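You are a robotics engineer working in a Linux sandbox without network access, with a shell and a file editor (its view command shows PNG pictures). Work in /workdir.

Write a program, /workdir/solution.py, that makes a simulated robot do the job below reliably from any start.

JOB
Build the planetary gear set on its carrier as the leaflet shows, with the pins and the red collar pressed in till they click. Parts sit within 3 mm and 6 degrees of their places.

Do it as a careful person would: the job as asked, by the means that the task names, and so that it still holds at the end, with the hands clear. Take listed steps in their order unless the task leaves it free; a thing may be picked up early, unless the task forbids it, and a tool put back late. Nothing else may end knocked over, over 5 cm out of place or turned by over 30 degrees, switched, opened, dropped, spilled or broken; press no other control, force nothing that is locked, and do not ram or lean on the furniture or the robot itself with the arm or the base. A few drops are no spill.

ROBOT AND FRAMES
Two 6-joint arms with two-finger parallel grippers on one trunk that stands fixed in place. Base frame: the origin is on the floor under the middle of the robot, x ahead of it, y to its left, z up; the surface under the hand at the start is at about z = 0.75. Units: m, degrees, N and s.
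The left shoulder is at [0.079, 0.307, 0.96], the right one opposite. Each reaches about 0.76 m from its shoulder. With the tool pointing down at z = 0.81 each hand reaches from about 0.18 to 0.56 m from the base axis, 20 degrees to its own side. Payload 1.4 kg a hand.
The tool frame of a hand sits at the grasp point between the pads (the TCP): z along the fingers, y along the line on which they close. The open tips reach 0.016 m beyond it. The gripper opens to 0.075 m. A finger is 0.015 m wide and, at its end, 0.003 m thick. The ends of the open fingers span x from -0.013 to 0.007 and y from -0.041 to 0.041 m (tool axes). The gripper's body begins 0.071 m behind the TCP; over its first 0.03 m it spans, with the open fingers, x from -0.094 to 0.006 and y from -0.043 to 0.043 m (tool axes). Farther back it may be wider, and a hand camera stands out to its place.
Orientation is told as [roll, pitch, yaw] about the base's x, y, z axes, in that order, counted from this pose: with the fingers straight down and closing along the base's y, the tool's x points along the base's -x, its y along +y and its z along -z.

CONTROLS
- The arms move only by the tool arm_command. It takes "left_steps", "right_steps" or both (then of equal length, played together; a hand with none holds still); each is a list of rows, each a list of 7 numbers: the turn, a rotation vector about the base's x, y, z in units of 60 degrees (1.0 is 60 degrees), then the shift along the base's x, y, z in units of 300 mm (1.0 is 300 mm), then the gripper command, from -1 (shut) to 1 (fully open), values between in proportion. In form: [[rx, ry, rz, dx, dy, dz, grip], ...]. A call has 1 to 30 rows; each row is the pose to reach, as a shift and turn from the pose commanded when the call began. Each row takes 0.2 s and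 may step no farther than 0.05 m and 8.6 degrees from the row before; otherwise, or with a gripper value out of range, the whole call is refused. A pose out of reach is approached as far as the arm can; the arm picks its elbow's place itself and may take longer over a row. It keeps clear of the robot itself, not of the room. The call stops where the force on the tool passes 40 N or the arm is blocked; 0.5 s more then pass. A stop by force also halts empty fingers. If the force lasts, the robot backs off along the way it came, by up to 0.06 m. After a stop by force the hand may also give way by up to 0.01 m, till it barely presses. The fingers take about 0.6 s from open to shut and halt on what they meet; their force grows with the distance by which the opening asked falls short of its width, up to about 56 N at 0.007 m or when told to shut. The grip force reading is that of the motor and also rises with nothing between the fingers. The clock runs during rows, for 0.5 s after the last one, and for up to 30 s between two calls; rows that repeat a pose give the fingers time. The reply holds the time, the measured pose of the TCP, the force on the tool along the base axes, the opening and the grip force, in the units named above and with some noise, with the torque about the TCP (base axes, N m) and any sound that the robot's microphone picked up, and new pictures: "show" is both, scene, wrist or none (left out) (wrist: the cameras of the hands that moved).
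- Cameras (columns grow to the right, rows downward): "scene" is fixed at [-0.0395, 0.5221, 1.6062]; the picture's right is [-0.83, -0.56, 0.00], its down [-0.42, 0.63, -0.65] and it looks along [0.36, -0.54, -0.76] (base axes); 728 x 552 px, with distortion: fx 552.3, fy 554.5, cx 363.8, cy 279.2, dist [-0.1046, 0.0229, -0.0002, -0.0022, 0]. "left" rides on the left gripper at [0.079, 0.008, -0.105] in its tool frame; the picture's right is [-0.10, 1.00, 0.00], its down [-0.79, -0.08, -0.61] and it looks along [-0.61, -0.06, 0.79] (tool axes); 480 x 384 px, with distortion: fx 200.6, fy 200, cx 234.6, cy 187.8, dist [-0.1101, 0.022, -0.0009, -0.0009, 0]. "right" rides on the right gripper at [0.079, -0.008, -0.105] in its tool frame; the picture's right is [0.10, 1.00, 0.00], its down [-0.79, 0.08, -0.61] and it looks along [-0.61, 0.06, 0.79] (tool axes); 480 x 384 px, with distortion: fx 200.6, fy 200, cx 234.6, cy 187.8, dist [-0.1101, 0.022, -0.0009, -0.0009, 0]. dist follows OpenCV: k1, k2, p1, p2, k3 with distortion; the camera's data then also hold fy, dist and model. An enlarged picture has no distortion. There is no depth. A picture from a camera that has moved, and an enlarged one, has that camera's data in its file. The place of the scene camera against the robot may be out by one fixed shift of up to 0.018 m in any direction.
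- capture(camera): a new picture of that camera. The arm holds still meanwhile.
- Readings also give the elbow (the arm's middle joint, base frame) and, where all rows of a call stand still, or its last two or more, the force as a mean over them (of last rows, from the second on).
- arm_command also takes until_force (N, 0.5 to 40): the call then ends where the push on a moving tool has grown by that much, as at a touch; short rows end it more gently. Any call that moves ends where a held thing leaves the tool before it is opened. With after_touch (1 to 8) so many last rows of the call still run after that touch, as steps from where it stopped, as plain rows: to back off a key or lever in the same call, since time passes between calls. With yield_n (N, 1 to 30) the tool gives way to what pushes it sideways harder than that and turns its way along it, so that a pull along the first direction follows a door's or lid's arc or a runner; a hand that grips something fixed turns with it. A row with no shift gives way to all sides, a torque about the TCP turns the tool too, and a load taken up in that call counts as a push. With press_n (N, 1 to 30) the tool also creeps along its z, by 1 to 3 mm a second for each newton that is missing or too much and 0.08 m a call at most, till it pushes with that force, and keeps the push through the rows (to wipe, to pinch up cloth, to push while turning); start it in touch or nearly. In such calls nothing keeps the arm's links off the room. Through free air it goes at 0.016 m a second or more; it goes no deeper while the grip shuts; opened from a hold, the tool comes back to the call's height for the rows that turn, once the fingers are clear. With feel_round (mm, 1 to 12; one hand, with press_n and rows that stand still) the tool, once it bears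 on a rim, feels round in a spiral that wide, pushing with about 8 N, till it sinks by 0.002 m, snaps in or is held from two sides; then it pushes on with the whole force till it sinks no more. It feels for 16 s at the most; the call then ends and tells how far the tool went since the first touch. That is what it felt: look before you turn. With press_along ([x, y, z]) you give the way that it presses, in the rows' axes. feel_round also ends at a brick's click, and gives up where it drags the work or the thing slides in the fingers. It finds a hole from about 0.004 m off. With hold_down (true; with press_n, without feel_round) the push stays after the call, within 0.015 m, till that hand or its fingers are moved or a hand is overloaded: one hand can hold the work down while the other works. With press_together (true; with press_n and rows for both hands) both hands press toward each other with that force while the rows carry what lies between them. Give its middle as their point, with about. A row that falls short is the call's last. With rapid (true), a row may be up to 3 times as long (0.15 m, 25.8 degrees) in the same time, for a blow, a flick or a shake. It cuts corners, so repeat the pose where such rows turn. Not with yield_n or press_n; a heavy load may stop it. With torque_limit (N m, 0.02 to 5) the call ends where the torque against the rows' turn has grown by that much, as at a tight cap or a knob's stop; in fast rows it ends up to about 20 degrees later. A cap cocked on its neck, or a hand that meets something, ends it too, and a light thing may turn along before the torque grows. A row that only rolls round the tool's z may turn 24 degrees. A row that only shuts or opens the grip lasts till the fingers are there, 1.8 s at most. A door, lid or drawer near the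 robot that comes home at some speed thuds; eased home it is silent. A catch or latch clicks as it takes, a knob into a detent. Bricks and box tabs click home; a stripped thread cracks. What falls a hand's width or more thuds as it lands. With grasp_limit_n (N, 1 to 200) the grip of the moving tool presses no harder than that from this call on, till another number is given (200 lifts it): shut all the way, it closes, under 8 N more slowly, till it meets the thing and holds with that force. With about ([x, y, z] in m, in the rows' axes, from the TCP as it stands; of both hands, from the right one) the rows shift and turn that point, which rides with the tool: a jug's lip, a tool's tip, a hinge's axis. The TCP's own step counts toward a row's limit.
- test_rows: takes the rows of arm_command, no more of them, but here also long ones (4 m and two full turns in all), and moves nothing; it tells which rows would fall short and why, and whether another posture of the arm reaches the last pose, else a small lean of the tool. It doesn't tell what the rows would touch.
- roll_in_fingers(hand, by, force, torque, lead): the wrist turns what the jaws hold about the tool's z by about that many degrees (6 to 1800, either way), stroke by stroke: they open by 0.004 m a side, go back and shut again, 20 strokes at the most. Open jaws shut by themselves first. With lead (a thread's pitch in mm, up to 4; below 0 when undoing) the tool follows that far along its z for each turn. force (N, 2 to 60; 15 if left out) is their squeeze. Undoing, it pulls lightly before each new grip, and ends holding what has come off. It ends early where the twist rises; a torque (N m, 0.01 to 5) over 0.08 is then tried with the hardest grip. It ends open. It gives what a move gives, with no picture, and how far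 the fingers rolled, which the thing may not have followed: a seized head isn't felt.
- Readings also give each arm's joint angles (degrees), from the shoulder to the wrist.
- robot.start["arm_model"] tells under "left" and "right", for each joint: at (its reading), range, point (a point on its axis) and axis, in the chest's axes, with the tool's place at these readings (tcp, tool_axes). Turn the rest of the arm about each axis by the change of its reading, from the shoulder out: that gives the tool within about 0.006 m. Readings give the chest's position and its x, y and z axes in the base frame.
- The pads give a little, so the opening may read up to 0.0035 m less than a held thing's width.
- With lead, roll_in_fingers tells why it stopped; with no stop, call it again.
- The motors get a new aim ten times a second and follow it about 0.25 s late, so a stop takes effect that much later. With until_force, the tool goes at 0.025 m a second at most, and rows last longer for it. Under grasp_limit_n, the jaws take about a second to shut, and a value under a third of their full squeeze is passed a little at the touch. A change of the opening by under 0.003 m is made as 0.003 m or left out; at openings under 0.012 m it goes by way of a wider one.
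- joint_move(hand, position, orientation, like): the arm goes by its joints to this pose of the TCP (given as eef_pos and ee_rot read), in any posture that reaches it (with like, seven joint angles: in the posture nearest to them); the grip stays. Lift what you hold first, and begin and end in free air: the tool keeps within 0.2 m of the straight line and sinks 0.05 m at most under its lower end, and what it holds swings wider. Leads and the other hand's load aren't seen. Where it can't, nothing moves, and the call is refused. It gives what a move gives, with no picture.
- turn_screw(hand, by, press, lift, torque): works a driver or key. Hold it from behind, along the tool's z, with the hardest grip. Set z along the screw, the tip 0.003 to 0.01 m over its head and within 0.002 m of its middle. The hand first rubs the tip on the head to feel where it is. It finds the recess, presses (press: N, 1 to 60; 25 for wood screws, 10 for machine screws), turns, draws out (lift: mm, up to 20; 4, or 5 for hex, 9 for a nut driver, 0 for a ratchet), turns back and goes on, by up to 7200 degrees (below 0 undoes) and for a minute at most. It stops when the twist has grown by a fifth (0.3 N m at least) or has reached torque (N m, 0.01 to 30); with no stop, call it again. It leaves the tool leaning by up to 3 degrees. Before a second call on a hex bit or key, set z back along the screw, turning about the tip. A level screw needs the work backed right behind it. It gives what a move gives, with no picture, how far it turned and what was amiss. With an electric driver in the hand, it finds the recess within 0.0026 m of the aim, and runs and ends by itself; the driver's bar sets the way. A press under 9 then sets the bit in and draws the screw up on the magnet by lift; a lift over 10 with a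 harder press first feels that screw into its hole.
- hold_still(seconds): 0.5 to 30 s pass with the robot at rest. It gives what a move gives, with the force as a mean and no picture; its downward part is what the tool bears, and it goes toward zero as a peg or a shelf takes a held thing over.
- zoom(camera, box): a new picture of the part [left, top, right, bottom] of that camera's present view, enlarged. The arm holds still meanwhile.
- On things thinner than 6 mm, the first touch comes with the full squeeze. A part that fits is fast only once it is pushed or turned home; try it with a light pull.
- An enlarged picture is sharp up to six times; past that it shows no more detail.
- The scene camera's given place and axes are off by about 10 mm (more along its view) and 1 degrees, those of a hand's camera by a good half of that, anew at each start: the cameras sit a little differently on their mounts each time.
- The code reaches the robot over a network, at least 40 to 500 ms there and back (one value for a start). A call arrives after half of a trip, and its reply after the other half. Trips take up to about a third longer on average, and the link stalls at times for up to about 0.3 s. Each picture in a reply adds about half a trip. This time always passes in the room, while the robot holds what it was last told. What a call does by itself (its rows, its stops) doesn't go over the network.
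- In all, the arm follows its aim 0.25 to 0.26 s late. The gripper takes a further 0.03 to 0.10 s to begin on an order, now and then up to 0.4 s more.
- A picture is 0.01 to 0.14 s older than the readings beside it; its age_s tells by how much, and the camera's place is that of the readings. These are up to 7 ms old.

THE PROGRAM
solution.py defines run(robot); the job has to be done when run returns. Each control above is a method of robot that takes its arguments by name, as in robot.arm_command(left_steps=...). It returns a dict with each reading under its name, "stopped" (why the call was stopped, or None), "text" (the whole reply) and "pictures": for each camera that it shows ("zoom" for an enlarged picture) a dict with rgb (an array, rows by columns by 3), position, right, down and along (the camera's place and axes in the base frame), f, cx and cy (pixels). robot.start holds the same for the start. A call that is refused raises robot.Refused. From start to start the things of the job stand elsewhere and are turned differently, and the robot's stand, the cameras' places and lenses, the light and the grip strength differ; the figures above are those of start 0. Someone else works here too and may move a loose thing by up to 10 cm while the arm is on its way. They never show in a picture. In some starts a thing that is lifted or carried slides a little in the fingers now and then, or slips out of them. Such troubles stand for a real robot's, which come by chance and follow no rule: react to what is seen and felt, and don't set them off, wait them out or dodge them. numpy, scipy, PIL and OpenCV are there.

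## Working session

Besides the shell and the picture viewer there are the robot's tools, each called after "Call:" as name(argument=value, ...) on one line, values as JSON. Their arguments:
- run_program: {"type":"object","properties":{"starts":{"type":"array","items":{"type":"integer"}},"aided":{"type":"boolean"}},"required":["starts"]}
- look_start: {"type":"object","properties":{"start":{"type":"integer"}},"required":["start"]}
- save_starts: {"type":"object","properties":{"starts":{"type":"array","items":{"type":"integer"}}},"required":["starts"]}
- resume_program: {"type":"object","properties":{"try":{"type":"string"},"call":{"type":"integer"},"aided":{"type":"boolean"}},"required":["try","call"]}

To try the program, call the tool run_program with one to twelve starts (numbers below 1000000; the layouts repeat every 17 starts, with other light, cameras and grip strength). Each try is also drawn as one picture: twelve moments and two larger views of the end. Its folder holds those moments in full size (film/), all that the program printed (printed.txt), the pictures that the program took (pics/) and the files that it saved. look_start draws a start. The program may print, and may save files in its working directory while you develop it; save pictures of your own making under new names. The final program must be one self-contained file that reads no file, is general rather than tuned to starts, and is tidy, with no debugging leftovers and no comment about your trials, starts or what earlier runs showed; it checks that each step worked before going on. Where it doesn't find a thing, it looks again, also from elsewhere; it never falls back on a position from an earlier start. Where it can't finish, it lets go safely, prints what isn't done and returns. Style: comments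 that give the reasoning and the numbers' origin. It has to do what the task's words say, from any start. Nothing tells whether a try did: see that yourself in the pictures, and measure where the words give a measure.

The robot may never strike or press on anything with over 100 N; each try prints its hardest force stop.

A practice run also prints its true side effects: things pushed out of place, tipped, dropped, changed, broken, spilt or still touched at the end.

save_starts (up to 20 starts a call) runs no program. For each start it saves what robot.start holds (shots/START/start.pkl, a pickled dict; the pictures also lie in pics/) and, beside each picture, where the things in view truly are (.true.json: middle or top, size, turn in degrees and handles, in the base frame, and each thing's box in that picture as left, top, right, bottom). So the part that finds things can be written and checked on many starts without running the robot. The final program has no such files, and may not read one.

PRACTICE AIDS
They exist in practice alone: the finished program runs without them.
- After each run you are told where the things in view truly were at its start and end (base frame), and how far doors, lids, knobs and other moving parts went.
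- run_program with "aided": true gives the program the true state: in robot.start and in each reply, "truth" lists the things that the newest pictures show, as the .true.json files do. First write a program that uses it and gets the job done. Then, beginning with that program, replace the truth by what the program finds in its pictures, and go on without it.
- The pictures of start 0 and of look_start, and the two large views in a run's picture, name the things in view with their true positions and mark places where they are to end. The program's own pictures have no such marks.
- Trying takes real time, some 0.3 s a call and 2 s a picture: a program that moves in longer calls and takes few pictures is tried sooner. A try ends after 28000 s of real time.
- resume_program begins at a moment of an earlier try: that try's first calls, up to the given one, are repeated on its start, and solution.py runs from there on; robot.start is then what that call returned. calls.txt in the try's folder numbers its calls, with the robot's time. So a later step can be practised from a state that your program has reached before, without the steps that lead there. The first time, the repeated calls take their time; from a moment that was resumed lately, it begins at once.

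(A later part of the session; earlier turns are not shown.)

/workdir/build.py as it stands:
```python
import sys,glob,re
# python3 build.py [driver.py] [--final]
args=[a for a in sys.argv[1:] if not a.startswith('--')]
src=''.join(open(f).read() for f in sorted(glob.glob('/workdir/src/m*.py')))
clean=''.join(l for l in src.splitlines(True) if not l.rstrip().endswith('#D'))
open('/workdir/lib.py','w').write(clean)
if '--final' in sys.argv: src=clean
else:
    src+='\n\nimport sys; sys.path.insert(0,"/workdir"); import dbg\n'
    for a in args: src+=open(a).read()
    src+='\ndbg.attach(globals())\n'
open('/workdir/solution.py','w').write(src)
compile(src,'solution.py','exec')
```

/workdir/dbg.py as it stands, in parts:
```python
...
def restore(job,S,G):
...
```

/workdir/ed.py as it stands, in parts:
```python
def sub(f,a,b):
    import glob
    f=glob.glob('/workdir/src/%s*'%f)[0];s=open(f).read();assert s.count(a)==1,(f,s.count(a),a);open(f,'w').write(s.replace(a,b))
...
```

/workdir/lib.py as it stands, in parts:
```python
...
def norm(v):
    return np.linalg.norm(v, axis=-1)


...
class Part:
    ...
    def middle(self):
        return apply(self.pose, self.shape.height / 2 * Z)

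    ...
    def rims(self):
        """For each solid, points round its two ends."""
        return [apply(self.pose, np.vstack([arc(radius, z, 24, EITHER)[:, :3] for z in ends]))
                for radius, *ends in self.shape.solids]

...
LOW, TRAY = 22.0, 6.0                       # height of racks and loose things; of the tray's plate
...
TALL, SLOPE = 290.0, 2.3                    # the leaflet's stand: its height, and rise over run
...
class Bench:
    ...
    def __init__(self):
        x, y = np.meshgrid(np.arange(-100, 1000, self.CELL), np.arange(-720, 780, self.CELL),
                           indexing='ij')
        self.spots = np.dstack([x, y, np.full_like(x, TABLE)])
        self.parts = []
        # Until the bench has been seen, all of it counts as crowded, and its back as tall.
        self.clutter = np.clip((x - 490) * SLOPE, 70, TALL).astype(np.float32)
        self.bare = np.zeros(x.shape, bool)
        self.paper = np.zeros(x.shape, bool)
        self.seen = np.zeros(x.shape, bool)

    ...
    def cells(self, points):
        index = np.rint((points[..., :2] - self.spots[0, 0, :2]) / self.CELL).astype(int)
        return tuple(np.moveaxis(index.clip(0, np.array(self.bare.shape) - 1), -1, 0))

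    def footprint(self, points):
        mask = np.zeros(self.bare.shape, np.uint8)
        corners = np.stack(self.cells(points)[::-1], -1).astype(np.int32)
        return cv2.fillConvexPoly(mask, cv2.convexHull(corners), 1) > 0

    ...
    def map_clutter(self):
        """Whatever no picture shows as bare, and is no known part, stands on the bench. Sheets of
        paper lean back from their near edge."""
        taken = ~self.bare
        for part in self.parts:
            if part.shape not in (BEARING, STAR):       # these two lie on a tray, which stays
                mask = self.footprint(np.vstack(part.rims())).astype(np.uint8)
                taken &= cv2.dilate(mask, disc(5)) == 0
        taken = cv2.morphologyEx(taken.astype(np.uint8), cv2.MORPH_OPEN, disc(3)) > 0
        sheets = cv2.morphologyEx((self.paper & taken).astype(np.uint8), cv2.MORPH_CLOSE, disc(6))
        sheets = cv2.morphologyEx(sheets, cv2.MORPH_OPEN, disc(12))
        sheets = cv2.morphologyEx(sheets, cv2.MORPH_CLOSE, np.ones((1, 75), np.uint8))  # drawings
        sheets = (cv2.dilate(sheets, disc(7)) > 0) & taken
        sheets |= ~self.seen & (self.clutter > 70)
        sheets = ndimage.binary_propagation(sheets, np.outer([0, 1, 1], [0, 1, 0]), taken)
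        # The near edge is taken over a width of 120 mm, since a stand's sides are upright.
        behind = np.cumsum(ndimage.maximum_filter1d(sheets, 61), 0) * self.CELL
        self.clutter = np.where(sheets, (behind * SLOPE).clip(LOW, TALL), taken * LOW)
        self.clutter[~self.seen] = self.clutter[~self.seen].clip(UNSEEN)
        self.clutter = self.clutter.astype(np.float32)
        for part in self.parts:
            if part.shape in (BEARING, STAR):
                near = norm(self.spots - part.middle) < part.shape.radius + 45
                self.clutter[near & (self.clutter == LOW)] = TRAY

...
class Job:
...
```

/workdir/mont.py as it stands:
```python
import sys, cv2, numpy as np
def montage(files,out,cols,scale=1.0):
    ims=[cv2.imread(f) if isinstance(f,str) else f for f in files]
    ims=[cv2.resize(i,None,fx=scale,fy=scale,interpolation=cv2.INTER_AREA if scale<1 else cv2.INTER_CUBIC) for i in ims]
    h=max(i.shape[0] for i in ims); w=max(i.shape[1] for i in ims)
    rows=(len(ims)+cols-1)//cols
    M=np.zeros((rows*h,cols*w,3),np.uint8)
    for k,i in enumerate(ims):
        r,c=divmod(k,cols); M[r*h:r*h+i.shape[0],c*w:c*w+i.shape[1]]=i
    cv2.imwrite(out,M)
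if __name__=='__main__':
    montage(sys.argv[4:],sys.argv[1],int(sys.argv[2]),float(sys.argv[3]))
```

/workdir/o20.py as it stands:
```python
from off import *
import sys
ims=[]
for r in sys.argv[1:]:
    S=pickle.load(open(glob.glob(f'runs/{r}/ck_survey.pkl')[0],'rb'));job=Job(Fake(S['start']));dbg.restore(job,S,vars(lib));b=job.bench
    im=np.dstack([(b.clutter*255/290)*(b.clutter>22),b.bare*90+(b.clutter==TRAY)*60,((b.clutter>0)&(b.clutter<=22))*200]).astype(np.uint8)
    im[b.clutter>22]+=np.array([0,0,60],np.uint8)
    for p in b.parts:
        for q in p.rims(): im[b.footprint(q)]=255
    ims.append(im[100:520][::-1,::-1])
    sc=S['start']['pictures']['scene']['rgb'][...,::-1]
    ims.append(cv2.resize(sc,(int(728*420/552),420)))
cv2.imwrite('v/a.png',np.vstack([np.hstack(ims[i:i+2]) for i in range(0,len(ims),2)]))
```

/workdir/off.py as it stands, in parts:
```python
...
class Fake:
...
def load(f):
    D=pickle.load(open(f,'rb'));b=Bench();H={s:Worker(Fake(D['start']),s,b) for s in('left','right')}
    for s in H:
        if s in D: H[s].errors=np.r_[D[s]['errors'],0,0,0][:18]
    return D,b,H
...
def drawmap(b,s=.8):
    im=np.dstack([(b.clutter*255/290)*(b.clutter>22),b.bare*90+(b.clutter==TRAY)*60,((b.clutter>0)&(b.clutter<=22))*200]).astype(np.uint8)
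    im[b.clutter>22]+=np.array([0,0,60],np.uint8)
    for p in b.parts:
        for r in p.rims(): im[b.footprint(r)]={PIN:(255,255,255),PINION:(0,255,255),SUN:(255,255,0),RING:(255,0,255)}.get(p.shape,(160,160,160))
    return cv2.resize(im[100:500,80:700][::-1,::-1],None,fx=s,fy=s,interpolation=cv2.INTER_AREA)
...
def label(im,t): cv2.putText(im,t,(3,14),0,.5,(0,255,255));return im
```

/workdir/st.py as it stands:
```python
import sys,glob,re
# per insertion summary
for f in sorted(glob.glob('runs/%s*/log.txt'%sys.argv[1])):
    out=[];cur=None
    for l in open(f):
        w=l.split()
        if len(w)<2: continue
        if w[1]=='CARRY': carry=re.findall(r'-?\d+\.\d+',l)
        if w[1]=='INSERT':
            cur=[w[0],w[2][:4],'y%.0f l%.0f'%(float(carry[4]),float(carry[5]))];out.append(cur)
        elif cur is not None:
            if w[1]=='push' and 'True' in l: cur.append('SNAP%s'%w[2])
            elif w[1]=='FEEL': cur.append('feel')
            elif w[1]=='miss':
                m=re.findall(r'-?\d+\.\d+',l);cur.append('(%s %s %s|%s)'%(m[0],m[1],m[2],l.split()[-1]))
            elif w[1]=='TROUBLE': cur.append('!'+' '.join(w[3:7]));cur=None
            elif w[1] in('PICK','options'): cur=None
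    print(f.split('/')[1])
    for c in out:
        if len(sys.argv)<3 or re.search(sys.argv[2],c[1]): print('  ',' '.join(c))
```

```bash
cd /workdir && cat src/m9_job.py
```

```text
# ----------------------------------------------------------------------- job

# The leaflet's steps. For each kind of part: its places on the carrier, and three heights of its
# lower face above the disc: in its seat, where it first meets its guide, and from where it slides
# home by itself (None for the parts that are pressed in).
Step = namedtuple('Step', 'shape places seat entry slides')
CENTRE = np.zeros((1, 3))
STEPS = [Step(PIN, HOLES, -8, 0, None), Step(BEARING, CENTRE, 0, 35, 16),
         Step(SUN, CENTRE, 4, 35, 23), Step(PINION, HOLES, 0, 28, 16),
         Step(RING, CENTRE, 0, 20, 15), Step(STAR, CENTRE, 21, 28, 25),
         Step(COLLAR, CENTRE, 26, 35, None)]
OFFSETS = (0, 75, -40, 35)                  # each sweep of the bench looks from other places


class Job:
    def __init__(self, robot):
        self.bench = Bench()
        self.hands = [Handler(robot, side, self.bench) for side in ('left', 'right')]
        self.setbacks = (Trouble, robot.Refused)
        self.carrier = None
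        self.phase = 0.0                    # the centre gear's turn, at a full circle to a tooth
        self.missed = []                    # places at which a part was looked for in vain
        self.sweeps = 0

    def seated(self, shape):
        return [part for part in self.bench.of_kind(shape) if part.seat is not None]

    def use(self, hand):
        """Gets the other hand out of this one's way."""
        for other in self.hands:
            if other is not hand:
                other.park()
        return hand

    def open_seats(self, step):
        taken = [place_of(part.seat) for part in self.seated(step.shape)]
        return [shift(place + step.seat * Z) for place in step.places
                if all(norm((place - other)[:2]) > 10 for other in taken)]

    def on_carrier(self, step):
        """Goals in all the seats that are open to a part; a gear's teeth have to mesh."""
        shape = step.shape
        count = shape.teeth[0] if shape.teeth else 4 if shape is STAR else 24
        yaws = np.arange(count) * 2 * np.pi / count
        if shape in (PINION, RING):
            # On each line of centres a tooth faces a gap, and all tooth counts divide by four.
            yaws = yaws + (np.pi * (shape is PINION) - self.phase) / count
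        goals = np.vstack([seat @ spin(2, yaws) for seat in self.open_seats(step)])
        # Fingers that lean backward are for parts close to the robot; here they have no room.
        return lambda hand, in_hand: (self.carrier.pose @ goals, 60 * (in_hand[0, 2] > 0.02))

    def on_bench(self, part):
        """Goals on bare mat near the carrier, where a part can be taken anew."""
        bench = self.bench
        spots = bench.spots[::10, ::10].reshape(-1, 3)
        taken = bench.relief([part], 0)(bench.spots) < -1
        room = ndimage.distance_transform_edt(~taken)[bench.cells(spots)] * bench.CELL
        cost = norm(spots - place_of(self.carrier.pose)) / 80
        cost += (part.shape.radius + 45 - room).clip(0) / 5
        best = np.argsort(cost)[:60]
        which, yaw = grid(best, np.arange(24) * 15 * DEG)

        def goals_for(hand, in_hand):
            ways = list(attitudes(part.shape, in_hand))
            goals = np.reshape([upright(spots[which], yaw) @ way for way in ways], (-1, 4, 4))
            # Upright is best. A lying part is stood up most easily with its top toward the arm.
            away = (goals[:, :3, 2] * unit(place_of(goals) - hand.chain.base)).sum(1)
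            up = goals[:, 2, 2]
            return goals, np.tile(cost[which], len(ways)) + 20 * (1 - up) + 4 * away * (up < 0.5)
        return goals_for

    def reliefs(self, part):
        return [self.bench.relief([part], margin) for margin in (2, 6, 12)]

    def choose(self, parts, goals_of):
        """The cost, grasp, hand and part by which a goal is most easily reached. A hand that has
        already looked at a part is given the edge."""
        options = []
        for part in parts:
            goals_for, reliefs = goals_of(part), self.reliefs(part)
            for hand in self.hands:
                cost, grasp = hand.plan(part, goals_for, reliefs)
                options.append((cost - 2 * (part.studied_by == hand.side), grasp, hand, part))
        dbg.log('options', np.array([o[0] for o in options]))  #D
        return min(options, key=lambda option: option[0], default=(np.inf, None, None, None))

    def sight(self, hand):
        """Takes a picture of the carrier and the held part. Gives the view and the carrier's pose
        as this hand sees it now, which takes out the play in its joints."""
        carrier = self.carrier
        view = hand.look(place_of(carrier.pose) + 15 * Z, 78)
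        held = None  #D
        if hand.held:
            hand.measure(view)
            held = dbg.LAST  #D
        outline = self.bench.outline(view, CARRIER, [carrier])
        fit = refine(view, outline, carrier.pose, belief_of([2, 2, 1], [0.3, 0.3, 1]),
                     reaches=(9, 6, 4, 3, 2, 2))
        dbg.show('sight', view, fit, held)  #D
        dbg.log('carrier', fit.support, len(fit.edges), dbg.d6(carrier.pose, fit.pose))  #D
        return view, fit.pose if fit.support > 0.4 else carrier.pose

    def height_seen(self, hand, seat):
        """How high the held part is above its seat; infinite if it is beside it."""
        miss = change(self.sight(hand)[1] @ seat, hand.held.pose)
        dbg.log('miss', miss[:3], miss[3:] / DEG, dbg.truth(hand.held.middle))  #D
        return miss[2] if norm(miss[:2]) < 7 else np.inf

    def press_in(self, hand, step, seat, goal):
        """Presses till the part clicks, which takes 10 to 20 N; beyond 25 N a part slides in the
        fingers. Gives the height above the seat at which it ends."""
        hand.clicked = False
        hand.sink(goal, step.entry - step.seat + np.arange(1, -10, -2))
        dbg.log('reached', change(goal, hand.tool())[2], 'entry', step.entry - step.seat)  #D
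        for force in (8, 12, 16, 20, 23, 26):
            hand.push(goal, force)
            dbg.log('push', force, dbg.d6(goal, hand.tool()), hand.force, hand.clicked)  #D
            # 12 N take a part nearly home, unless it stands on the rim; more would not help then.
            on_rim = force >= 12 and change(goal, hand.tool())[2] > 1.5
            if hand.clicked or on_rim or hand.stopped:
                break
        hand.push(goal, 2)
        self.height_seen(hand, seat)  #D
        return 0 if hand.clicked else np.inf

    def slide_on(self, hand, step, seat, goal):
        """Lowers the part as far as the fingers have room, feeling round where it catches.
        Gives the height above the seat at which it ends."""
        entry, slides = step.entry - step.seat, step.slides - step.seat
        above = self.bench.relief([hand.held], 0)
        crowding = -above(apply(goal, hand_hull(hand.gap + 6, hand.mount()))).min()
        lowest = np.clip(crowding, -2, slides - 4)
        height = hand.sink(goal, np.linspace(entry + 1, lowest, int((entry - lowest) / 3) + 2))
        dbg.log('reached', height, 'entry', entry, 'lowest', lowest)  #D
        height = self.height_seen(hand, seat)
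        for _ in range(3):
            if height < max(lowest, 0) + 3:
                break
            hand.feel_in(5)
            before, height = height, self.height_seen(hand, seat)
            if height > before - 2:
                break
        return height

    def insert(self, hand, step):
        part, entry = hand.held, step.entry - step.seat
        # The joints let go in jerks, so a try may miss by chance. What the camera judges worst is
        # the held part's distance, so later tries vary that.
        for offset in (0, 0, -1.5, 1.5, 0):
            seat = inv(self.carrier.pose) @ hand.carry(
                self.on_carrier(step), self.reliefs(part), entry + 21)
            dbg.log('INSERT', part.shape.name, seat[:3, 3])  #D
            aside = shift(offset * heading(yaw_of(hand.tool())))
            for heights in ([18, 15, 12], [9, 7, 5], [3]):
                goal = aside @ self.sight(hand)[1] @ seat @ inv(hand.in_hand)
                hand.sink(goal, entry + np.array(heights))
            height = (self.slide_on if step.slides else self.press_in)(hand, step, seat, goal)
            if height < (step.slides or step.entry) - step.seat:
                hand.let_go(8)
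                part.pose = self.carrier.pose @ seat
                # Let go above its seat, it has to be seen there; else it only must not be seen
                # to have come up again.
                if not step.slides or not self.look_into(hand, step, part, [seat]):
                    if height > 2:
                        raise Missing('the %s is not in its seat' % part.shape.name, part)
                    part.seat = seat
                if part.seat is None:
                    raise Trouble('the %s is stuck above its seat' % part.shape.name)
                return
            hand.go(shift((entry + 15) * Z) @ goal)
        raise Trouble('the %s does not go in' % part.shape.name)

    def look_into(self, hand, step, part, seats, needed=0.0):
        """Looks, from up to three sides, for a part in or above one of these seats, and notes where
        it is. Tells whether it was found, with at least the support needed."""
        belief, found = belief_of([0.6, 0.6, 3], [2, 2, 8]), False
        for choice in range(3):
            hand.face(place_of(self.carrier.pose), 200, choice, ASLANT)
            view, carrier = self.sight(hand)
            fits = []
            for seat in seats:
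                for height in np.arange(0, step.entry - step.seat + 2, 2.5):
                    fit = examine(self.bench, view, part.shape, carrier @ shift(height * Z) @ seat,
                                  belief, [part])
                    if fit and fit.support > needed:
                        fit.seat = seat if change(carrier @ seat, fit.pose)[2] < 3 else None
                        fits.append(fit)
            dbg.log('SEATED', unit(view.eye - place_of(carrier))[2], np.array([[f.share * 10, change(carrier @ seats[0], f.pose)[2]] for f in fits[:6]]), dbg.truth(place_of(carrier @ seats[0]) + part.shape.height / 2 * Z))  #D
            if fits:
                fit = max(fits, key=lambda fit: fit.share - 0.1 * (fit.seat is None))
                dbg.show('seat', view, fit)  #D
                found, part.seat = True, fit.seat
                part.pose = self.carrier.pose @ (inv(carrier) @ fit.pose if fit.seat is None
                                                 else fit.seat)
            if part.seat is not None:
                break
        return found

    def read_phase(self, hand):
        """Looks from above at how the meshed gears stand."""
        if hand.face(place_of(self.carrier.pose), 200):
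            view, carrier = self.sight(hand)
            total = 0
            for part in self.seated(SUN) + self.seated(PINION):
                clarity, pose = self.bench.teeth(view, part.shape, carrier @ part.seat, [part])
                turn = part.shape.teeth[0] * yaw_of(inv(carrier) @ pose)
                total += clarity ** 2 * np.exp(1j * (turn if part.shape is SUN else np.pi - turn))
                dbg.log('phase', clarity, wrap(turn if part.shape is SUN else np.pi - turn) / DEG)  #D
            self.phase = np.angle(total)

    def advance(self, step):
        """Takes the next move toward getting one more part of this step in its place: straight
        there if that is easy enough, else to a spot from which it will be."""
        loose = [part for part in self.bench.of_kind(step.shape) if part.seat is None]
        if not loose:
            return self.hunt(step)
        loose = [part for part in loose if part.studied_by or part.doubts] or loose
        cost, grasp, hand, part = self.choose(
            [part for part in loose if part.stands], lambda part: self.on_carrier(step))
        direct = part is not None and cost < 45 + 25 * part.moves
        if not direct:
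            cost, grasp, hand, part = self.choose(loose, self.on_bench)
        if cost == np.inf:
            raise Missing('no hand reaches the %s' % step.shape.name, part)
        self.use(hand)
        if part.studied_by != hand.side:
            return hand.study(part)
        hand.grip(grasp.opening)
        if not hand.reaches(grasp.pose(part)):
            dbg.log('barred', hand.side, cost, dbg.tp(grasp.pose(part)), grasp.skew)  #D
            return part.barred.append(grasp.pose(part))
        hand.pick(part, grasp)
        if not direct:
            return hand.set_down(self.on_bench(part), self.reliefs(part))
        self.insert(hand, step)
        if step.shape in (SUN, PINION):
            self.read_phase(hand)

    def hunt(self, step, place=None):
        """Looks for a missing part: round its last place, all over the bench, and in its seats."""
        bench, shape = self.bench, step.shape
        known = len(bench.of_kind(shape))

        def found(views, least):
            for poses_at in (resting_poses, standing_poses, poses_on_disc):
                discover(bench, shape, views, poses_at, least, self.missed)
                if len(bench.of_kind(shape)) > known:
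                    dbg.log('FOUND', shape.name, bench.parts[-1].middle, dbg.truth(bench.parts[-1].middle))  #D
                    return True

        views = []
        if place is not None:
            offsets = [0 * X, 0 * X, *110 * heading(np.arange(5) * 0.4 * np.pi)]
            for k, offset in enumerate(offsets):
                spot = place_of(on_bench(place + offset, height=10))
                hand = self.use(min(self.hands, key=lambda hand: norm(hand.chain.base - spot)))
                view = hand.inspect(spot, 130, 290, k == 1)
                if view: dbg.show('hunt', view)  #D
                if view:
                    views.append(view)
                    if found([view], 0.72):
                        return
        self.sweeps += 1
        offset = OFFSETS[self.sweeps % len(OFFSETS)]
        views += [view for hand in self.hands for view in sweep(self.use(hand), offset)]
        if found(views, 0.72):
            return
        part = Part(shape, np.eye(4))
        if self.look_into(self.use(self.hands[0]), step, part, self.open_seats(step), 0.6):
            bench.parts.append(part)
        elif not found(views, 0):
            raise Trouble('a %s cannot be found' % shape.name)

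    def back_off(self):
        for hand in self.hands:
            if hand.tool()[2, 3] < TABLE + 110:
                hand.lead = np.zeros(6)
                hand.rise(25)

    def clear_hands(self):
        """After a setback: backs off, and puts down whatever is still held."""
        self.back_off()
        for hand in self.hands:
            if hand.held:
                hand.set_down(self.on_bench(hand.held), self.reliefs(hand.held))

    def prepare(self):
        for offset in OFFSETS:
            try:
                self.carrier = survey(self.hands, self.bench, offset)
                return
            except self.setbacks as setback:
                dbg.log('TROUBLE', setback.args[0])  #D
                reason = setback
                self.back_off()
        raise reason

    def work_through(self, step):
        """Does one step of the leaflet. Every move begins with a look, so after a setback it simply
        goes on from what is then seen."""
        count, setbacks, upset, lost = len(step.places), 0, False, None
        for _ in range(60 + 30 * count):    # a part takes two to six moves when all goes well
            try:
                if upset:
                    self.clear_hands()
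                    upset = False
                elif lost:
                    part, lost = lost, None
                    self.hunt(step, part.middle)
                elif len(self.seated(step.shape)) < count:
                    self.advance(step)
                else:
                    return
            except self.setbacks as setback:
                dbg.log('TROUBLE', setback.args[0])  #D
                setbacks, upset = setbacks + 1, True
                if isinstance(setback, Missing):
                    lost = setback.args[1]
                    self.bench.parts.remove(lost)
                    self.missed.append(lost.middle)
                if setbacks > 5 + 3 * count:
                    raise
        raise Trouble('the %s cannot be brought to its seat' % step.shape.name)

    def finish(self):
        """Gets both hands empty and clear, and tells what is left undone."""
        for hand in self.hands:
            with suppress(*self.setbacks):
                if hand.held:
                    self.clear_hands()
            with suppress(*self.setbacks):
                if hand.held:               # lowers it where it is till it bears on something
                    hand.sink(hand.tool(), np.arange(-4, -200, -4))
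                    hand.let_go(16)
            with suppress(*self.setbacks):
                hand.park()
        left = ['%s (%d)' % (step.shape.name, len(self.open_seats(step)))
                for step in STEPS if self.open_seats(step)]
        print('Not in place: ' + ', '.join(left) if left else 'The gear set is built.')


def run(robot):
    robot = dbg.Proxy(robot)  #D
    job = Job(robot)
    dbg.begin(robot, job)  #D
    try:
        job.prepare()
        dbg.surveyed()  #D
        for step in STEPS:
            if dbg.skip(step.shape.name): continue  #D
            job.work_through(step)
    except job.setbacks as setback:
        print('Stopped:', setback.args[0])
    except Exception: dbg.log(dbg.traceback.format_exc()); print('CRASH')  #D
    job.finish()
```

```bash
cd /workdir && rm -f v/a.png && cat > o22.py <<'E'
from off import *
import sys
ims=[]
for r,p in [('030_start7',(386,152)),('030_start20',(399,218)),('030_start32',(338,287)),('030_start28',(554,-80)),('030_start9',(742,137))]:
    S=pickle.load(open(glob.glob(f'runs/{r}/ck_survey.pkl')[0],'rb'));job=Job(Fake(S['start']));dbg.restore(job,S,vars(lib));b=job.bench
    im=np.dstack([(b.clutter*255/290)*(b.clutter>22),b.bare*90+(b.clutter==TRAY)*60,((b.clutter>0)&(b.clutter<=22))*200]).astype(np.uint8)
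    im[b.clutter>22]+=np.array([0,0,60],np.uint8)
    for q in b.parts:
        for rr in q.rims(): im[b.footprint(rr)]=255
    i,j=b.cells(np.array([*p,0.]))
    ims.append(label(cv2.resize(im[i-50:i+50,j-50:j+50][::-1,::-1],None,fx=4,fy=4,interpolation=0),r))
    print(r,[ (q.shape.name,q.middle) for q in b.parts if norm(q.middle[:2]-p)<30])
ims.append(ims[0]*0)
cv2.imwrite('v/a.png',np.vstack([np.hstack(ims[i:i+3]) for i in range(0,len(ims),3)]))
E
python3 o22.py
```

```text
030_start7 [('pin', array([384.05, 155.56, 755.81]))]
030_start20 [('pin', array([407.47, 212.68, 753.45]))]
030_start32 [('pin', array([344.82, 287.45, 755.93]))]
030_start28 [('pin', array([541.65, -79.6 , 755.23]))]
030_start9 [('pin', array([736.99, 134.93, 756.03]))]
```

View /workdir/v/a.png

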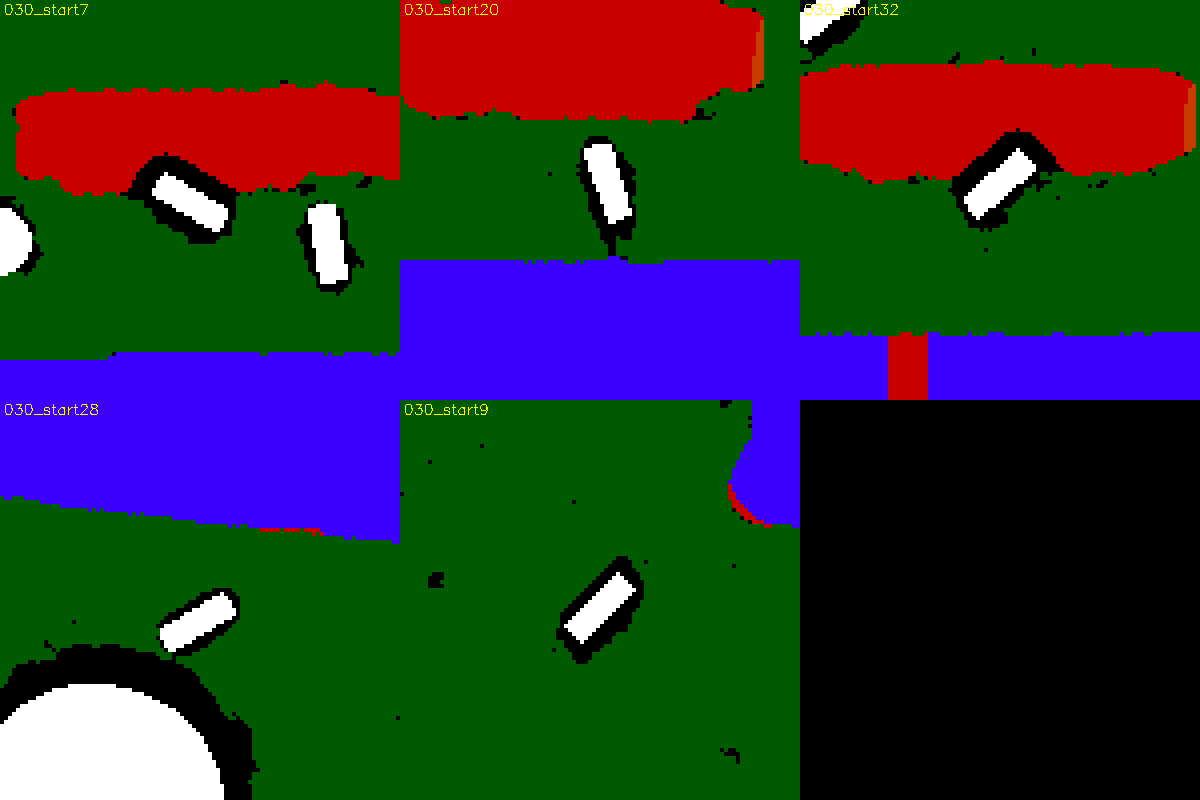

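```bash
cd /workdir && rm -f v/a.png && python3 o20.py 030_start7 030_start20 030_start28; cat src/m7_survey.py
```

```text
# ------------------------------------------------------- survey and calibration

# How many of each there are, in the order in which they are told apart: the later ones have
# plain outlines that pieces of the earlier ones share.
SET = {RING: 1, STAR: 1, SUN: 1, COLLAR: 1, PINION: 4, BEARING: 1, PIN: 4}
TIPS = 12 * Z                               # the point between the fingertips, in tool axes


def on_bench(place, yaw=0.0, height=0.0):
    return upright([place[0], place[1], TABLE + height], yaw)


def resting_poses(shape, place):
    """The ways in which a part lies at a place when it is left alone."""
    if shape is PIN:
        lying = shift(6 * Z) @ spin(1, np.pi / 2) @ shift(-18 * Z)
        return [on_bench(place, yaw) @ lying for yaw in np.arange(0, 180, 12) * DEG]
    if shape is STAR:
        return [on_bench(place, yaw, 9) for yaw in np.arange(0, 90, 6) * DEG]
    return [on_bench(place, 0, 9 if shape is BEARING else 0)]


def standing_poses(shape, place):
    return [on_bench(place)]


def poses_on_disc(shape, place):
    poses = resting_poses(shape, place)
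    return shift((DISC - 9 * (shape in (BEARING, STAR))) * Z) @ poses


def resting_belief(shape, reach):
    """Thin parts lie on rails, or aslant beside one; the others flat on the bench."""
    if shape in (BEARING, STAR):
        return belief_of([reach, reach, 6], 12)
    return belief_of([reach, reach, 2], [1.5, 1.5, 12])


def examine(bench, view, shape, pose, belief, without=(), prior=None):
    """Fits a shape near a pose; None unless the picture bears it out."""
    fit = refine(view, bench.outline(view, shape, without), pose, belief, prior)
    dbg.LAST = fit  #D
    fit.share = fit.agree.sum() / len(shape.seen_from(view.eye, fit.pose))
    fit.toothed = False
    if shape.teeth:
        clarity, turned = bench.teeth(view, shape, fit.pose, without)
        if clarity > 0.48:                  # gears give over 0.53, things like them under 0.42
            fit.toothed, fit.pose = True, turned
    # The ring is dark on a dark mat, so it is known mainly by its teeth.
    needed = 0.25 if shape is RING else 0.5
    return fit if fit.support > needed and fit.share > needed / 2 else None


def locate(bench, view, part, poses, reach, belief):
    """Finds a known part within reach of one of these poses, of which the first is expected."""
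    found = search(view, bench.outline(view, part.shape, [part]), poses, reach, count=3)
    fits = [examine(bench, view, part.shape, pose, belief, [part], poses[0]) for _, pose in found]
    return max(filter(None, fits), key=lambda fit: fit.share, default=None)


def discover(bench, shape, views, poses_at=resting_poses, least=0.6, missed=()):
    """Adds the parts of this kind that the pictures show and that are not known yet. Real ones
    show over 0.8 of their edges, corners of other things up to 0.7; each look in vain that was
    taken at a place counts against it."""
    fits = []
    for view in views:
        found = search(view, lambda pose: shape.seen_from(view.eye, pose),
                       poses_at(shape, view.target), 170, level=True, count=SET[shape] + 1)
        for score, pose in found:
            if score > (0.25 if shape.teeth else 0.5 if shape is STAR else 0.68):
                fit = examine(bench, view, shape, pose, resting_belief(shape, 5), bench.parts)
                if fit and (fit.toothed or not shape.teeth):
                    middle = Part(shape, fit.pose).middle
                    fit.merit = (0.9 + fit.share / 10 if fit.toothed else fit.share) - 0.15 * sum(
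                        norm(place - middle) < 10 for place in missed)
                    fits.append(fit)
    for fit in sorted(fits, key=lambda fit: -fit.merit):
        part = Part(shape, fit.pose)
        known = any(norm((other.middle - part.middle)[:2]) < max(other.shape.radius, 10) + 2
                    for other in bench.parts if other.shape is not CARRIER)
        # Only what lies on the carrier's disc is that high, and nothing fits far under it.
        out = min(norm((other.middle - part.middle)[:2]) for other in bench.of_kind(CARRIER))
        possible = out < 64 if part.middle[2] > TABLE + DISC - 5 else out > 55
        possible &= bench.clutter[bench.cells(part.middle)] < 3 * LOW or bench.bare[
            norm(bench.spots - part.middle) < shape.radius + 20].any()      # else it is a drawing
        if possible and not known and fit.merit > least and len(bench.of_kind(shape)) < SET[shape]:
            bench.parts.append(part)


def sweep(hand, offset=0):
    """Overlapping pictures of this hand's half of the bench, as far as either arm reaches."""
    views = []
    rows = (70, 230, 390) if hand.outward > 0 else (-90, -240, -390)
    for k, y in enumerate(rows):
        for x in (260, 410, 560, 710)[::(-1) ** k]:
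            view = hand.inspect(np.array([x - offset, y + offset, TABLE + 10]), 120, 300)
            if view:
                views.append(view)
    hand.park()
    return views


def find_carrier(bench, view, place, reach, yaws):
    outline = bench.outline(view, CARRIER, bench.parts)
    poses = [on_bench(place, yaw, DISC) for yaw in yaws]
    fits = [refine(view, outline, pose, belief_of(30, 6), reaches=(10, 6, 4, 3, 2, 2))
            for score, pose in search(view, outline, poses, reach, level=True) if score > 0.2]
    return fits[0] if fits and fits[0].support > 0.6 and len(fits[0].edges) > 120 else None


def find_fingers(hand):
    """Takes a picture of the open fingers. Gives where the point between their tips is in the
    camera's axes, or None if they don't stand out. Their gap tells the distance."""
    view = hand.look(apply(hand.tool(), TIPS), 50)
    edges = finger_edges(view.gap)
    ray = unit(apply(view.tool, TIPS) - view.eye)
    poses = shift(np.arange(-28, 29, 4)[:, None] * ray) @ view.tool
    for _, pose in search(view, lambda pose: edges, poses, 14):
        fit = refine(view, lambda pose: edges, pose, belief_of(10, 0.3))
        dbg.log('fingers', hand.side, fit.support, apply(inv(view.tool) @ fit.pose, TIPS) - TIPS)  #D
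        return apply(fit.seen, TIPS) if fit.support > 0.6 else None


def calibrate(hands, fits, tips, carrier):
    """Sets the hands' errors and the carrier's place so that all pictures show it there, level,
    and show the fingertips where they are."""
    # Likely sizes of the errors, from the task's description of arms and cameras.
    likely = np.r_[[0.7 * DEG] * 3, [3 * DEG] * 3, [10] * 3, [9] * 3, [0.5 * DEG] * 3, [0.3] * 3]
    noise = np.r_[[0.5] * 3, [0.2 * DEG] * 3]

    def misses(x):
        pose, out = on_bench(x[:2], x[2] * DEG, DISC), [x[3:]]
        for hand, errors in zip(hands, x[3:].reshape(len(hands), -1) * likely):
            own = [fit for fit in fits if fit.view.hand is hand]
            cameras = hand.camera(np.reshape([fit.view.q for fit in own], (-1, 6)), errors)
            out += [change(pose, camera @ fit.seen) / noise for camera, fit in zip(cameras, own)]
            out += [(apply(hand.mount(errors), seen) - TIPS) / 0.4 for seen in tips[hand.side]]
        return np.concatenate(out)

    start = np.concatenate([carrier.pose[:2, 3], [yaw_of(carrier.pose) / DEG]]
                           + [hand.errors / likely for hand in hands])
    result = least_squares(misses, start, loss='soft_l1', f_scale=2, max_nfev=25)
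    carrier.pose = on_bench(result.x[:2], result.x[2] * DEG, DISC)
    for hand, errors in zip(hands, result.x[3:].reshape(len(hands), -1) * likely):
        hand.errors = errors


def set_up(hands, bench, carrier):
    """Each hand looks at the carrier from well spread postures and is calibrated on it."""
    fits, tips = [], {hand.side: [] for hand in hands}
    for hand in hands:
        poses = hand.viewpoints(place_of(carrier.pose), 220)
        poses = poses[:max(12, len(poses) * 2 // 3)]
        for k, pose in enumerate(spread_out(poses, hand.joints(poses), 8)):
            hand.travel(pose)
            seen = find_fingers(hand) if len(tips[hand.side]) < 4 else None
            if seen is not None:
                tips[hand.side].append(seen)
            view = hand.look(place_of(carrier.pose), 85 if k else 105)
            yaws = yaw_of(carrier.pose) + np.arange(-8, 9, 4) * DEG
            fit = find_carrier(bench, view, place_of(carrier.pose), 50, yaws)
            if fit:
                fits.append(fit)
                if k in (0, 3):
                    calibrate(hands, fits, tips, carrier)
        calibrate(hands, fits, tips, carrier)
        hand.park()


def survey(hands, bench, offset):
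    """Finds the carrier, calibrates the hands on it and then finds the parts. Gives the carrier."""
    bench.parts.clear()
    for hand in hands:
        hand.park()
    views = [view for hand in hands for view in sweep(hand, offset)]
    fits = [find_carrier(bench, view, view.target, 130, np.arange(-45, 45, 7.5) * DEG)
            for view in views if abs(view.target[1]) < 260]
    fits = [fit for fit in fits if fit]
    if not fits:
        raise Trouble('the carrier was not found')
    best = max(fits, key=lambda fit: fit.agree.sum()).pose
    carrier = Part(CARRIER, on_bench(place_of(best), yaw_of(best), DISC))
    bench.parts.append(carrier)
    set_up(hands, bench, carrier)
    for view in views:
        view.refresh()
    for hand in hands:
        bench.take_in([view for view in views if view.hand is hand])
    bench.map_clutter()
    for shape in SET:
        discover(bench, shape, views)
    bench.map_clutter()
    return carrier
```

View /workdir/v/a.png

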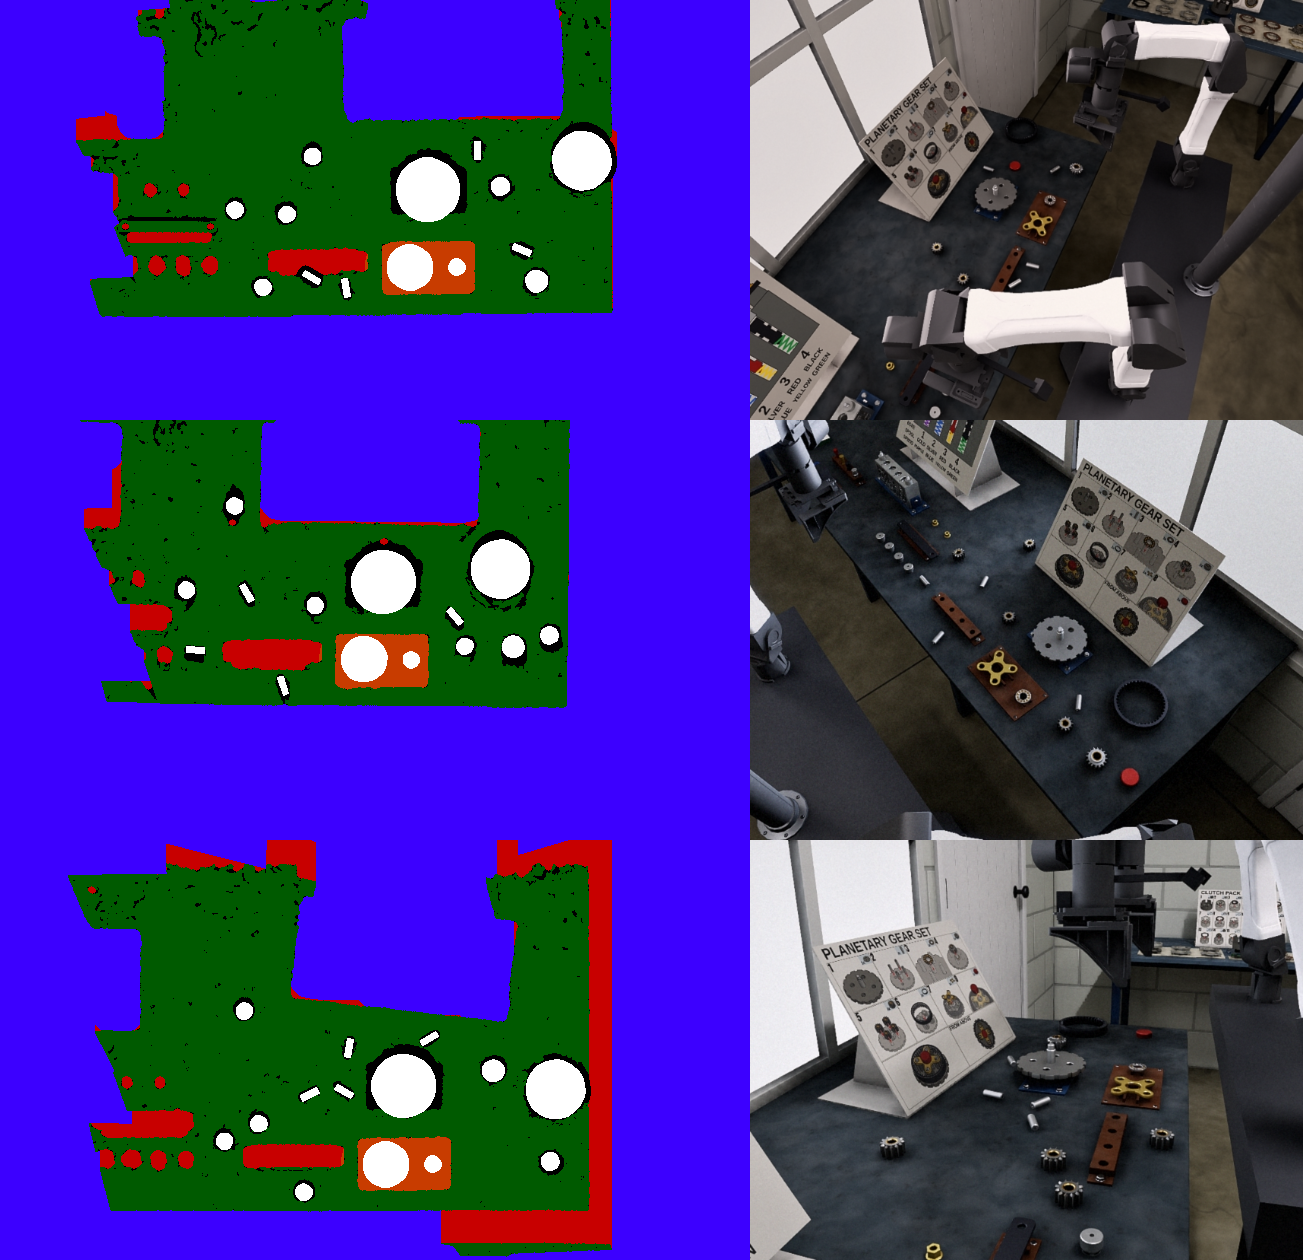

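```bash
cd /workdir && cat o14.py; sed -n 1,200p dbg.py | grep -n "def \|seen\|paper" ; cat ed.py
```

```text
from off import *
import time
job,hand,view=ld('026_start0',434)
job.carrier=job.bench.parts[0]
for shape,p in ((PIN,[181,-233,756]),(COLLAR,[195,-386,756])):
  part=nearest(job,np.array(p),shape);part.barred=[];print(part.middle)
  for h in job.hands:
    part.barred=[]
    for k in range(6):
        t=time.time();c,g=h.plan(part,job.on_bench(part),job.reliefs(part))
        if g is None: break
        T=g.pose(part);print(h.side,'%.1f'%c,dbg.tp(T),g.skew/DEG,g.opening,'plate %.0f'%off_plate(apply(T,hand_hull(g.opening,h.mount()))).min(),'nominal',h.chain.pose(h.joints(T))[:3,3],'%.1fs'%(time.time()-t));part.barred.append(T)
3:def fmt(a):
7:def log(*a):
9:def d6(A,B):
11:def tp(T):
14:    def __init__(s,robot): s.r=robot;s.n=0;s.start=robot.start;s.Refused=robot.Refused;s.last=robot.start;s.truth=None;s.ln=None
15:    def __getattr__(s,name):
17:        def call(**k):
26:def truth(near,r=30):
30:def show(tag,view,*fits):
42:def state(job,maps=True):
44:    return dict(parts=parts,maps={k:getattr(b,k) for k in('clutter','bare','paper','seen')} if maps else {},
46:def restore(job,S,G):
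55:def key(r): return '%.1f'%r['time_s']
56:def check(tag):
59:def begin(robot,job):
62:def surveyed():
67:def attach(g): G.update(g)
68:def rec(*a):
70:def skip(name): return os.path.exists('/workdir/skip') and name in open('/workdir/skip').read().split(',')
def sub(f,a,b):
    import glob
    f=glob.glob('/workdir/src/%s*'%f)[0];s=open(f).read();assert s.count(a)==1,(f,s.count(a),a);open(f,'w').write(s.replace(a,b))
def between(f,a,b,new):
    import glob
    f=glob.glob('/workdir/src/%s*'%f)[0];s=open(f).read();i=s.index(a);j=s.index(b,i+1) if b else len(s);open(f,'w').write(s[:i]+new+s[j:])
```

```bash
cd /workdir && for r in 0 19 1 4 10 12 13 20 32 28 9; do echo "== $r: $(grep TROUBLE runs/030_start$r/log.txt | sed 's/^ *[0-9]* TROUBLE //' | sort | uniq -c | tr '\n' ';' | sed 's/  */ /g')"; done; grep -h fingers runs/030_start{7,9,13}/log.txt | grep -v TROUBLE | head -30; python3 st.py 030 'pin$|coll' | tail -15
```

```text
== 0:  1 something is in the way of the ring gear; 1 the bearing is no longer there; 1 the ring gear does not go in; 1 the ring gear is not where it was;
== 19:  3 the pinion does not go in; 2 the pinion slipped out of the fingers;
== 1:  1 the fingers missed the bearing;
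== 4:  1 the pin slipped out of the fingers;
== 10:  1 the fingers missed the bearing;
== 12:  3 the fingers could not get down to the pin; 1 the fingers missed the bearing; 4 the fingers missed the star plate; 1 the pinion does not go in; 1 the star plate is not where it was; 1 the star plate slipped out of the fingers;
== 13:  13 the fingers could not get down to the pin; 1 the pinion does not go in; 1 the star plate slipped out of the fingers;
== 20:  18 the fingers could not get down to the pin;
== 32:  18 the fingers could not get down to the pin;
== 28:  9 the pin cannot be seen from near; 9 the pin is not where it was;
== 9:  2 a pin cannot be found; 7 no hand reaches the pin; 9 the pin is not where it was;
  53 fingers left 0.84 [-3.1 -0.9 -0.8]
  56 fingers left 1.00 [0.1 0.0 0.1]
  59 fingers left 0.94 [-0.1 -0.0 0.3]
  62 fingers left 0.99 [-0.0 -0.0 0.2]
  74 fingers right 1.00 [-0.0 2.3 -3.5]
  77 fingers right 1.00 [-0.1 -0.1 0.1]
  80 fingers right 0.86 [-0.2 0.1 0.1]
  83 fingers right 1.00 [-0.0 -0.0 0.1]
  53 fingers left 0.93 [2.8 3.5 -2.6]
  56 fingers left 1.00 [0.1 -0.0 -0.0]
  59 fingers left 0.51 [-16.4 -6.2 13.9]
  63 fingers left 0.87 [0.2 0.3 1.3]
  66 fingers left 0.97 [-0.0 -0.2 -0.4]
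  77 fingers right 0.82 [-5.3 4.8 7.7]
  80 fingers right 0.98 [-0.1 0.1 0.0]
  83 fingers right 0.93 [0.0 0.0 0.0]
  87 fingers right 0.79 [0.2 0.0 0.2]
  55 fingers left 0.91 [1.8 -5.9 -5.4]
  60 fingers left 0.99 [-0.2 -0.0 0.2]
  64 fingers left 0.93 [-0.2 0.0 0.0]
  67 fingers left 0.77 [-0.1 -0.0 0.3]
  82 fingers right 0.82 [-7.6 -0.2 5.5]
  87 fingers right 0.83 [-0.0 -0.1 0.3]
  91 fingers right 0.95 [0.1 0.0 0.3]
  94 fingers right 0.97 [-0.0 -0.0 0.1]
   225 pin y-23 l20 SNAP12 (-0.7 -0.5 0.4|0)
   339 pin y-8 l25 SNAP12 (-1.1 0.1 0.9|2)
   454 pin y-8 l20 SNAP12 (-1.0 0.1 0.8|0)
   567 pin y-68 l25 SNAP12 (1.6 1.1 -1.9|0)
   1011 coll y-23 l31 SNAP20 (-0.4 0.2 -0.3|0)
030_start7
   201 pin y8 l25 SNAP12 (-0.3 -0.1 0.6|1)
   455 pin y8 l30 SNAP12 (-0.1 0.1 0.2|2)
   634 pin y8 l30 SNAP12 (0.1 0.2 0.4|2)
030_start9
   161 pin y22 l30 SNAP12 (-0.4 -0.1 0.3|1)
   247 pin y7 l30 SNAP16 (-0.4 0.1 1.3|5)
   360 pin y67 l25 (-1.0 1.6 9.0|1)
   381 pin y7 l24 (1.2 1.4 9.1|1)
   404 pin y7 l24 SNAP16 (-1.0 -0.1 1.4|4)
```

```bash
cd /workdir && python3 - <<'E'
from ed import *
sub('m5',"""        # Until the bench has been seen, all of it counts as crowded, and its back as tall.
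        self.clutter = np.clip((x - 490) * SLOPE, 70, TALL).astype(np.float32)
""","""        # Until the bench has been seen, all of it counts as crowded, and its back as tall.
        self.clutter = np.clip((x - 490) * SLOPE, 70, TALL).astype(np.float32)
        self.back = self.clutter > 70
""")
sub('m5',"sheets |= ~self.seen & (self.clutter > 70)","sheets |= ~self.seen & self.back")
E
python3 build.py
cat > o23.py <<'E'
from off import *
import sys,time
def remap(r):
    S=pickle.load(open(glob.glob(f'runs/{r}/ck_survey.pkl')[0],'rb'));job=Job(Fake(S['start']));dbg.restore(job,S,vars(lib));b=job.bench
    b.map_clutter();job.carrier=b.parts[0];return job,S
if __name__=='__main__':
  ims=[]
  for r in sys.argv[1:]:
    job,S=remap(r);ims.append(label(drawmap(job.bench,.7),r))
  while len(ims)%3: ims.append(ims[0]*0)
  cv2.imwrite('v/a.png',np.vstack([np.hstack(ims[i:i+3]) for i in range(0,len(ims),3)]))
E
rm -f v/a.png; python3 o23.py 030_start{7,20,32,28,9,0,19,1,4,10,12,13}
```

```text
(no output)
```

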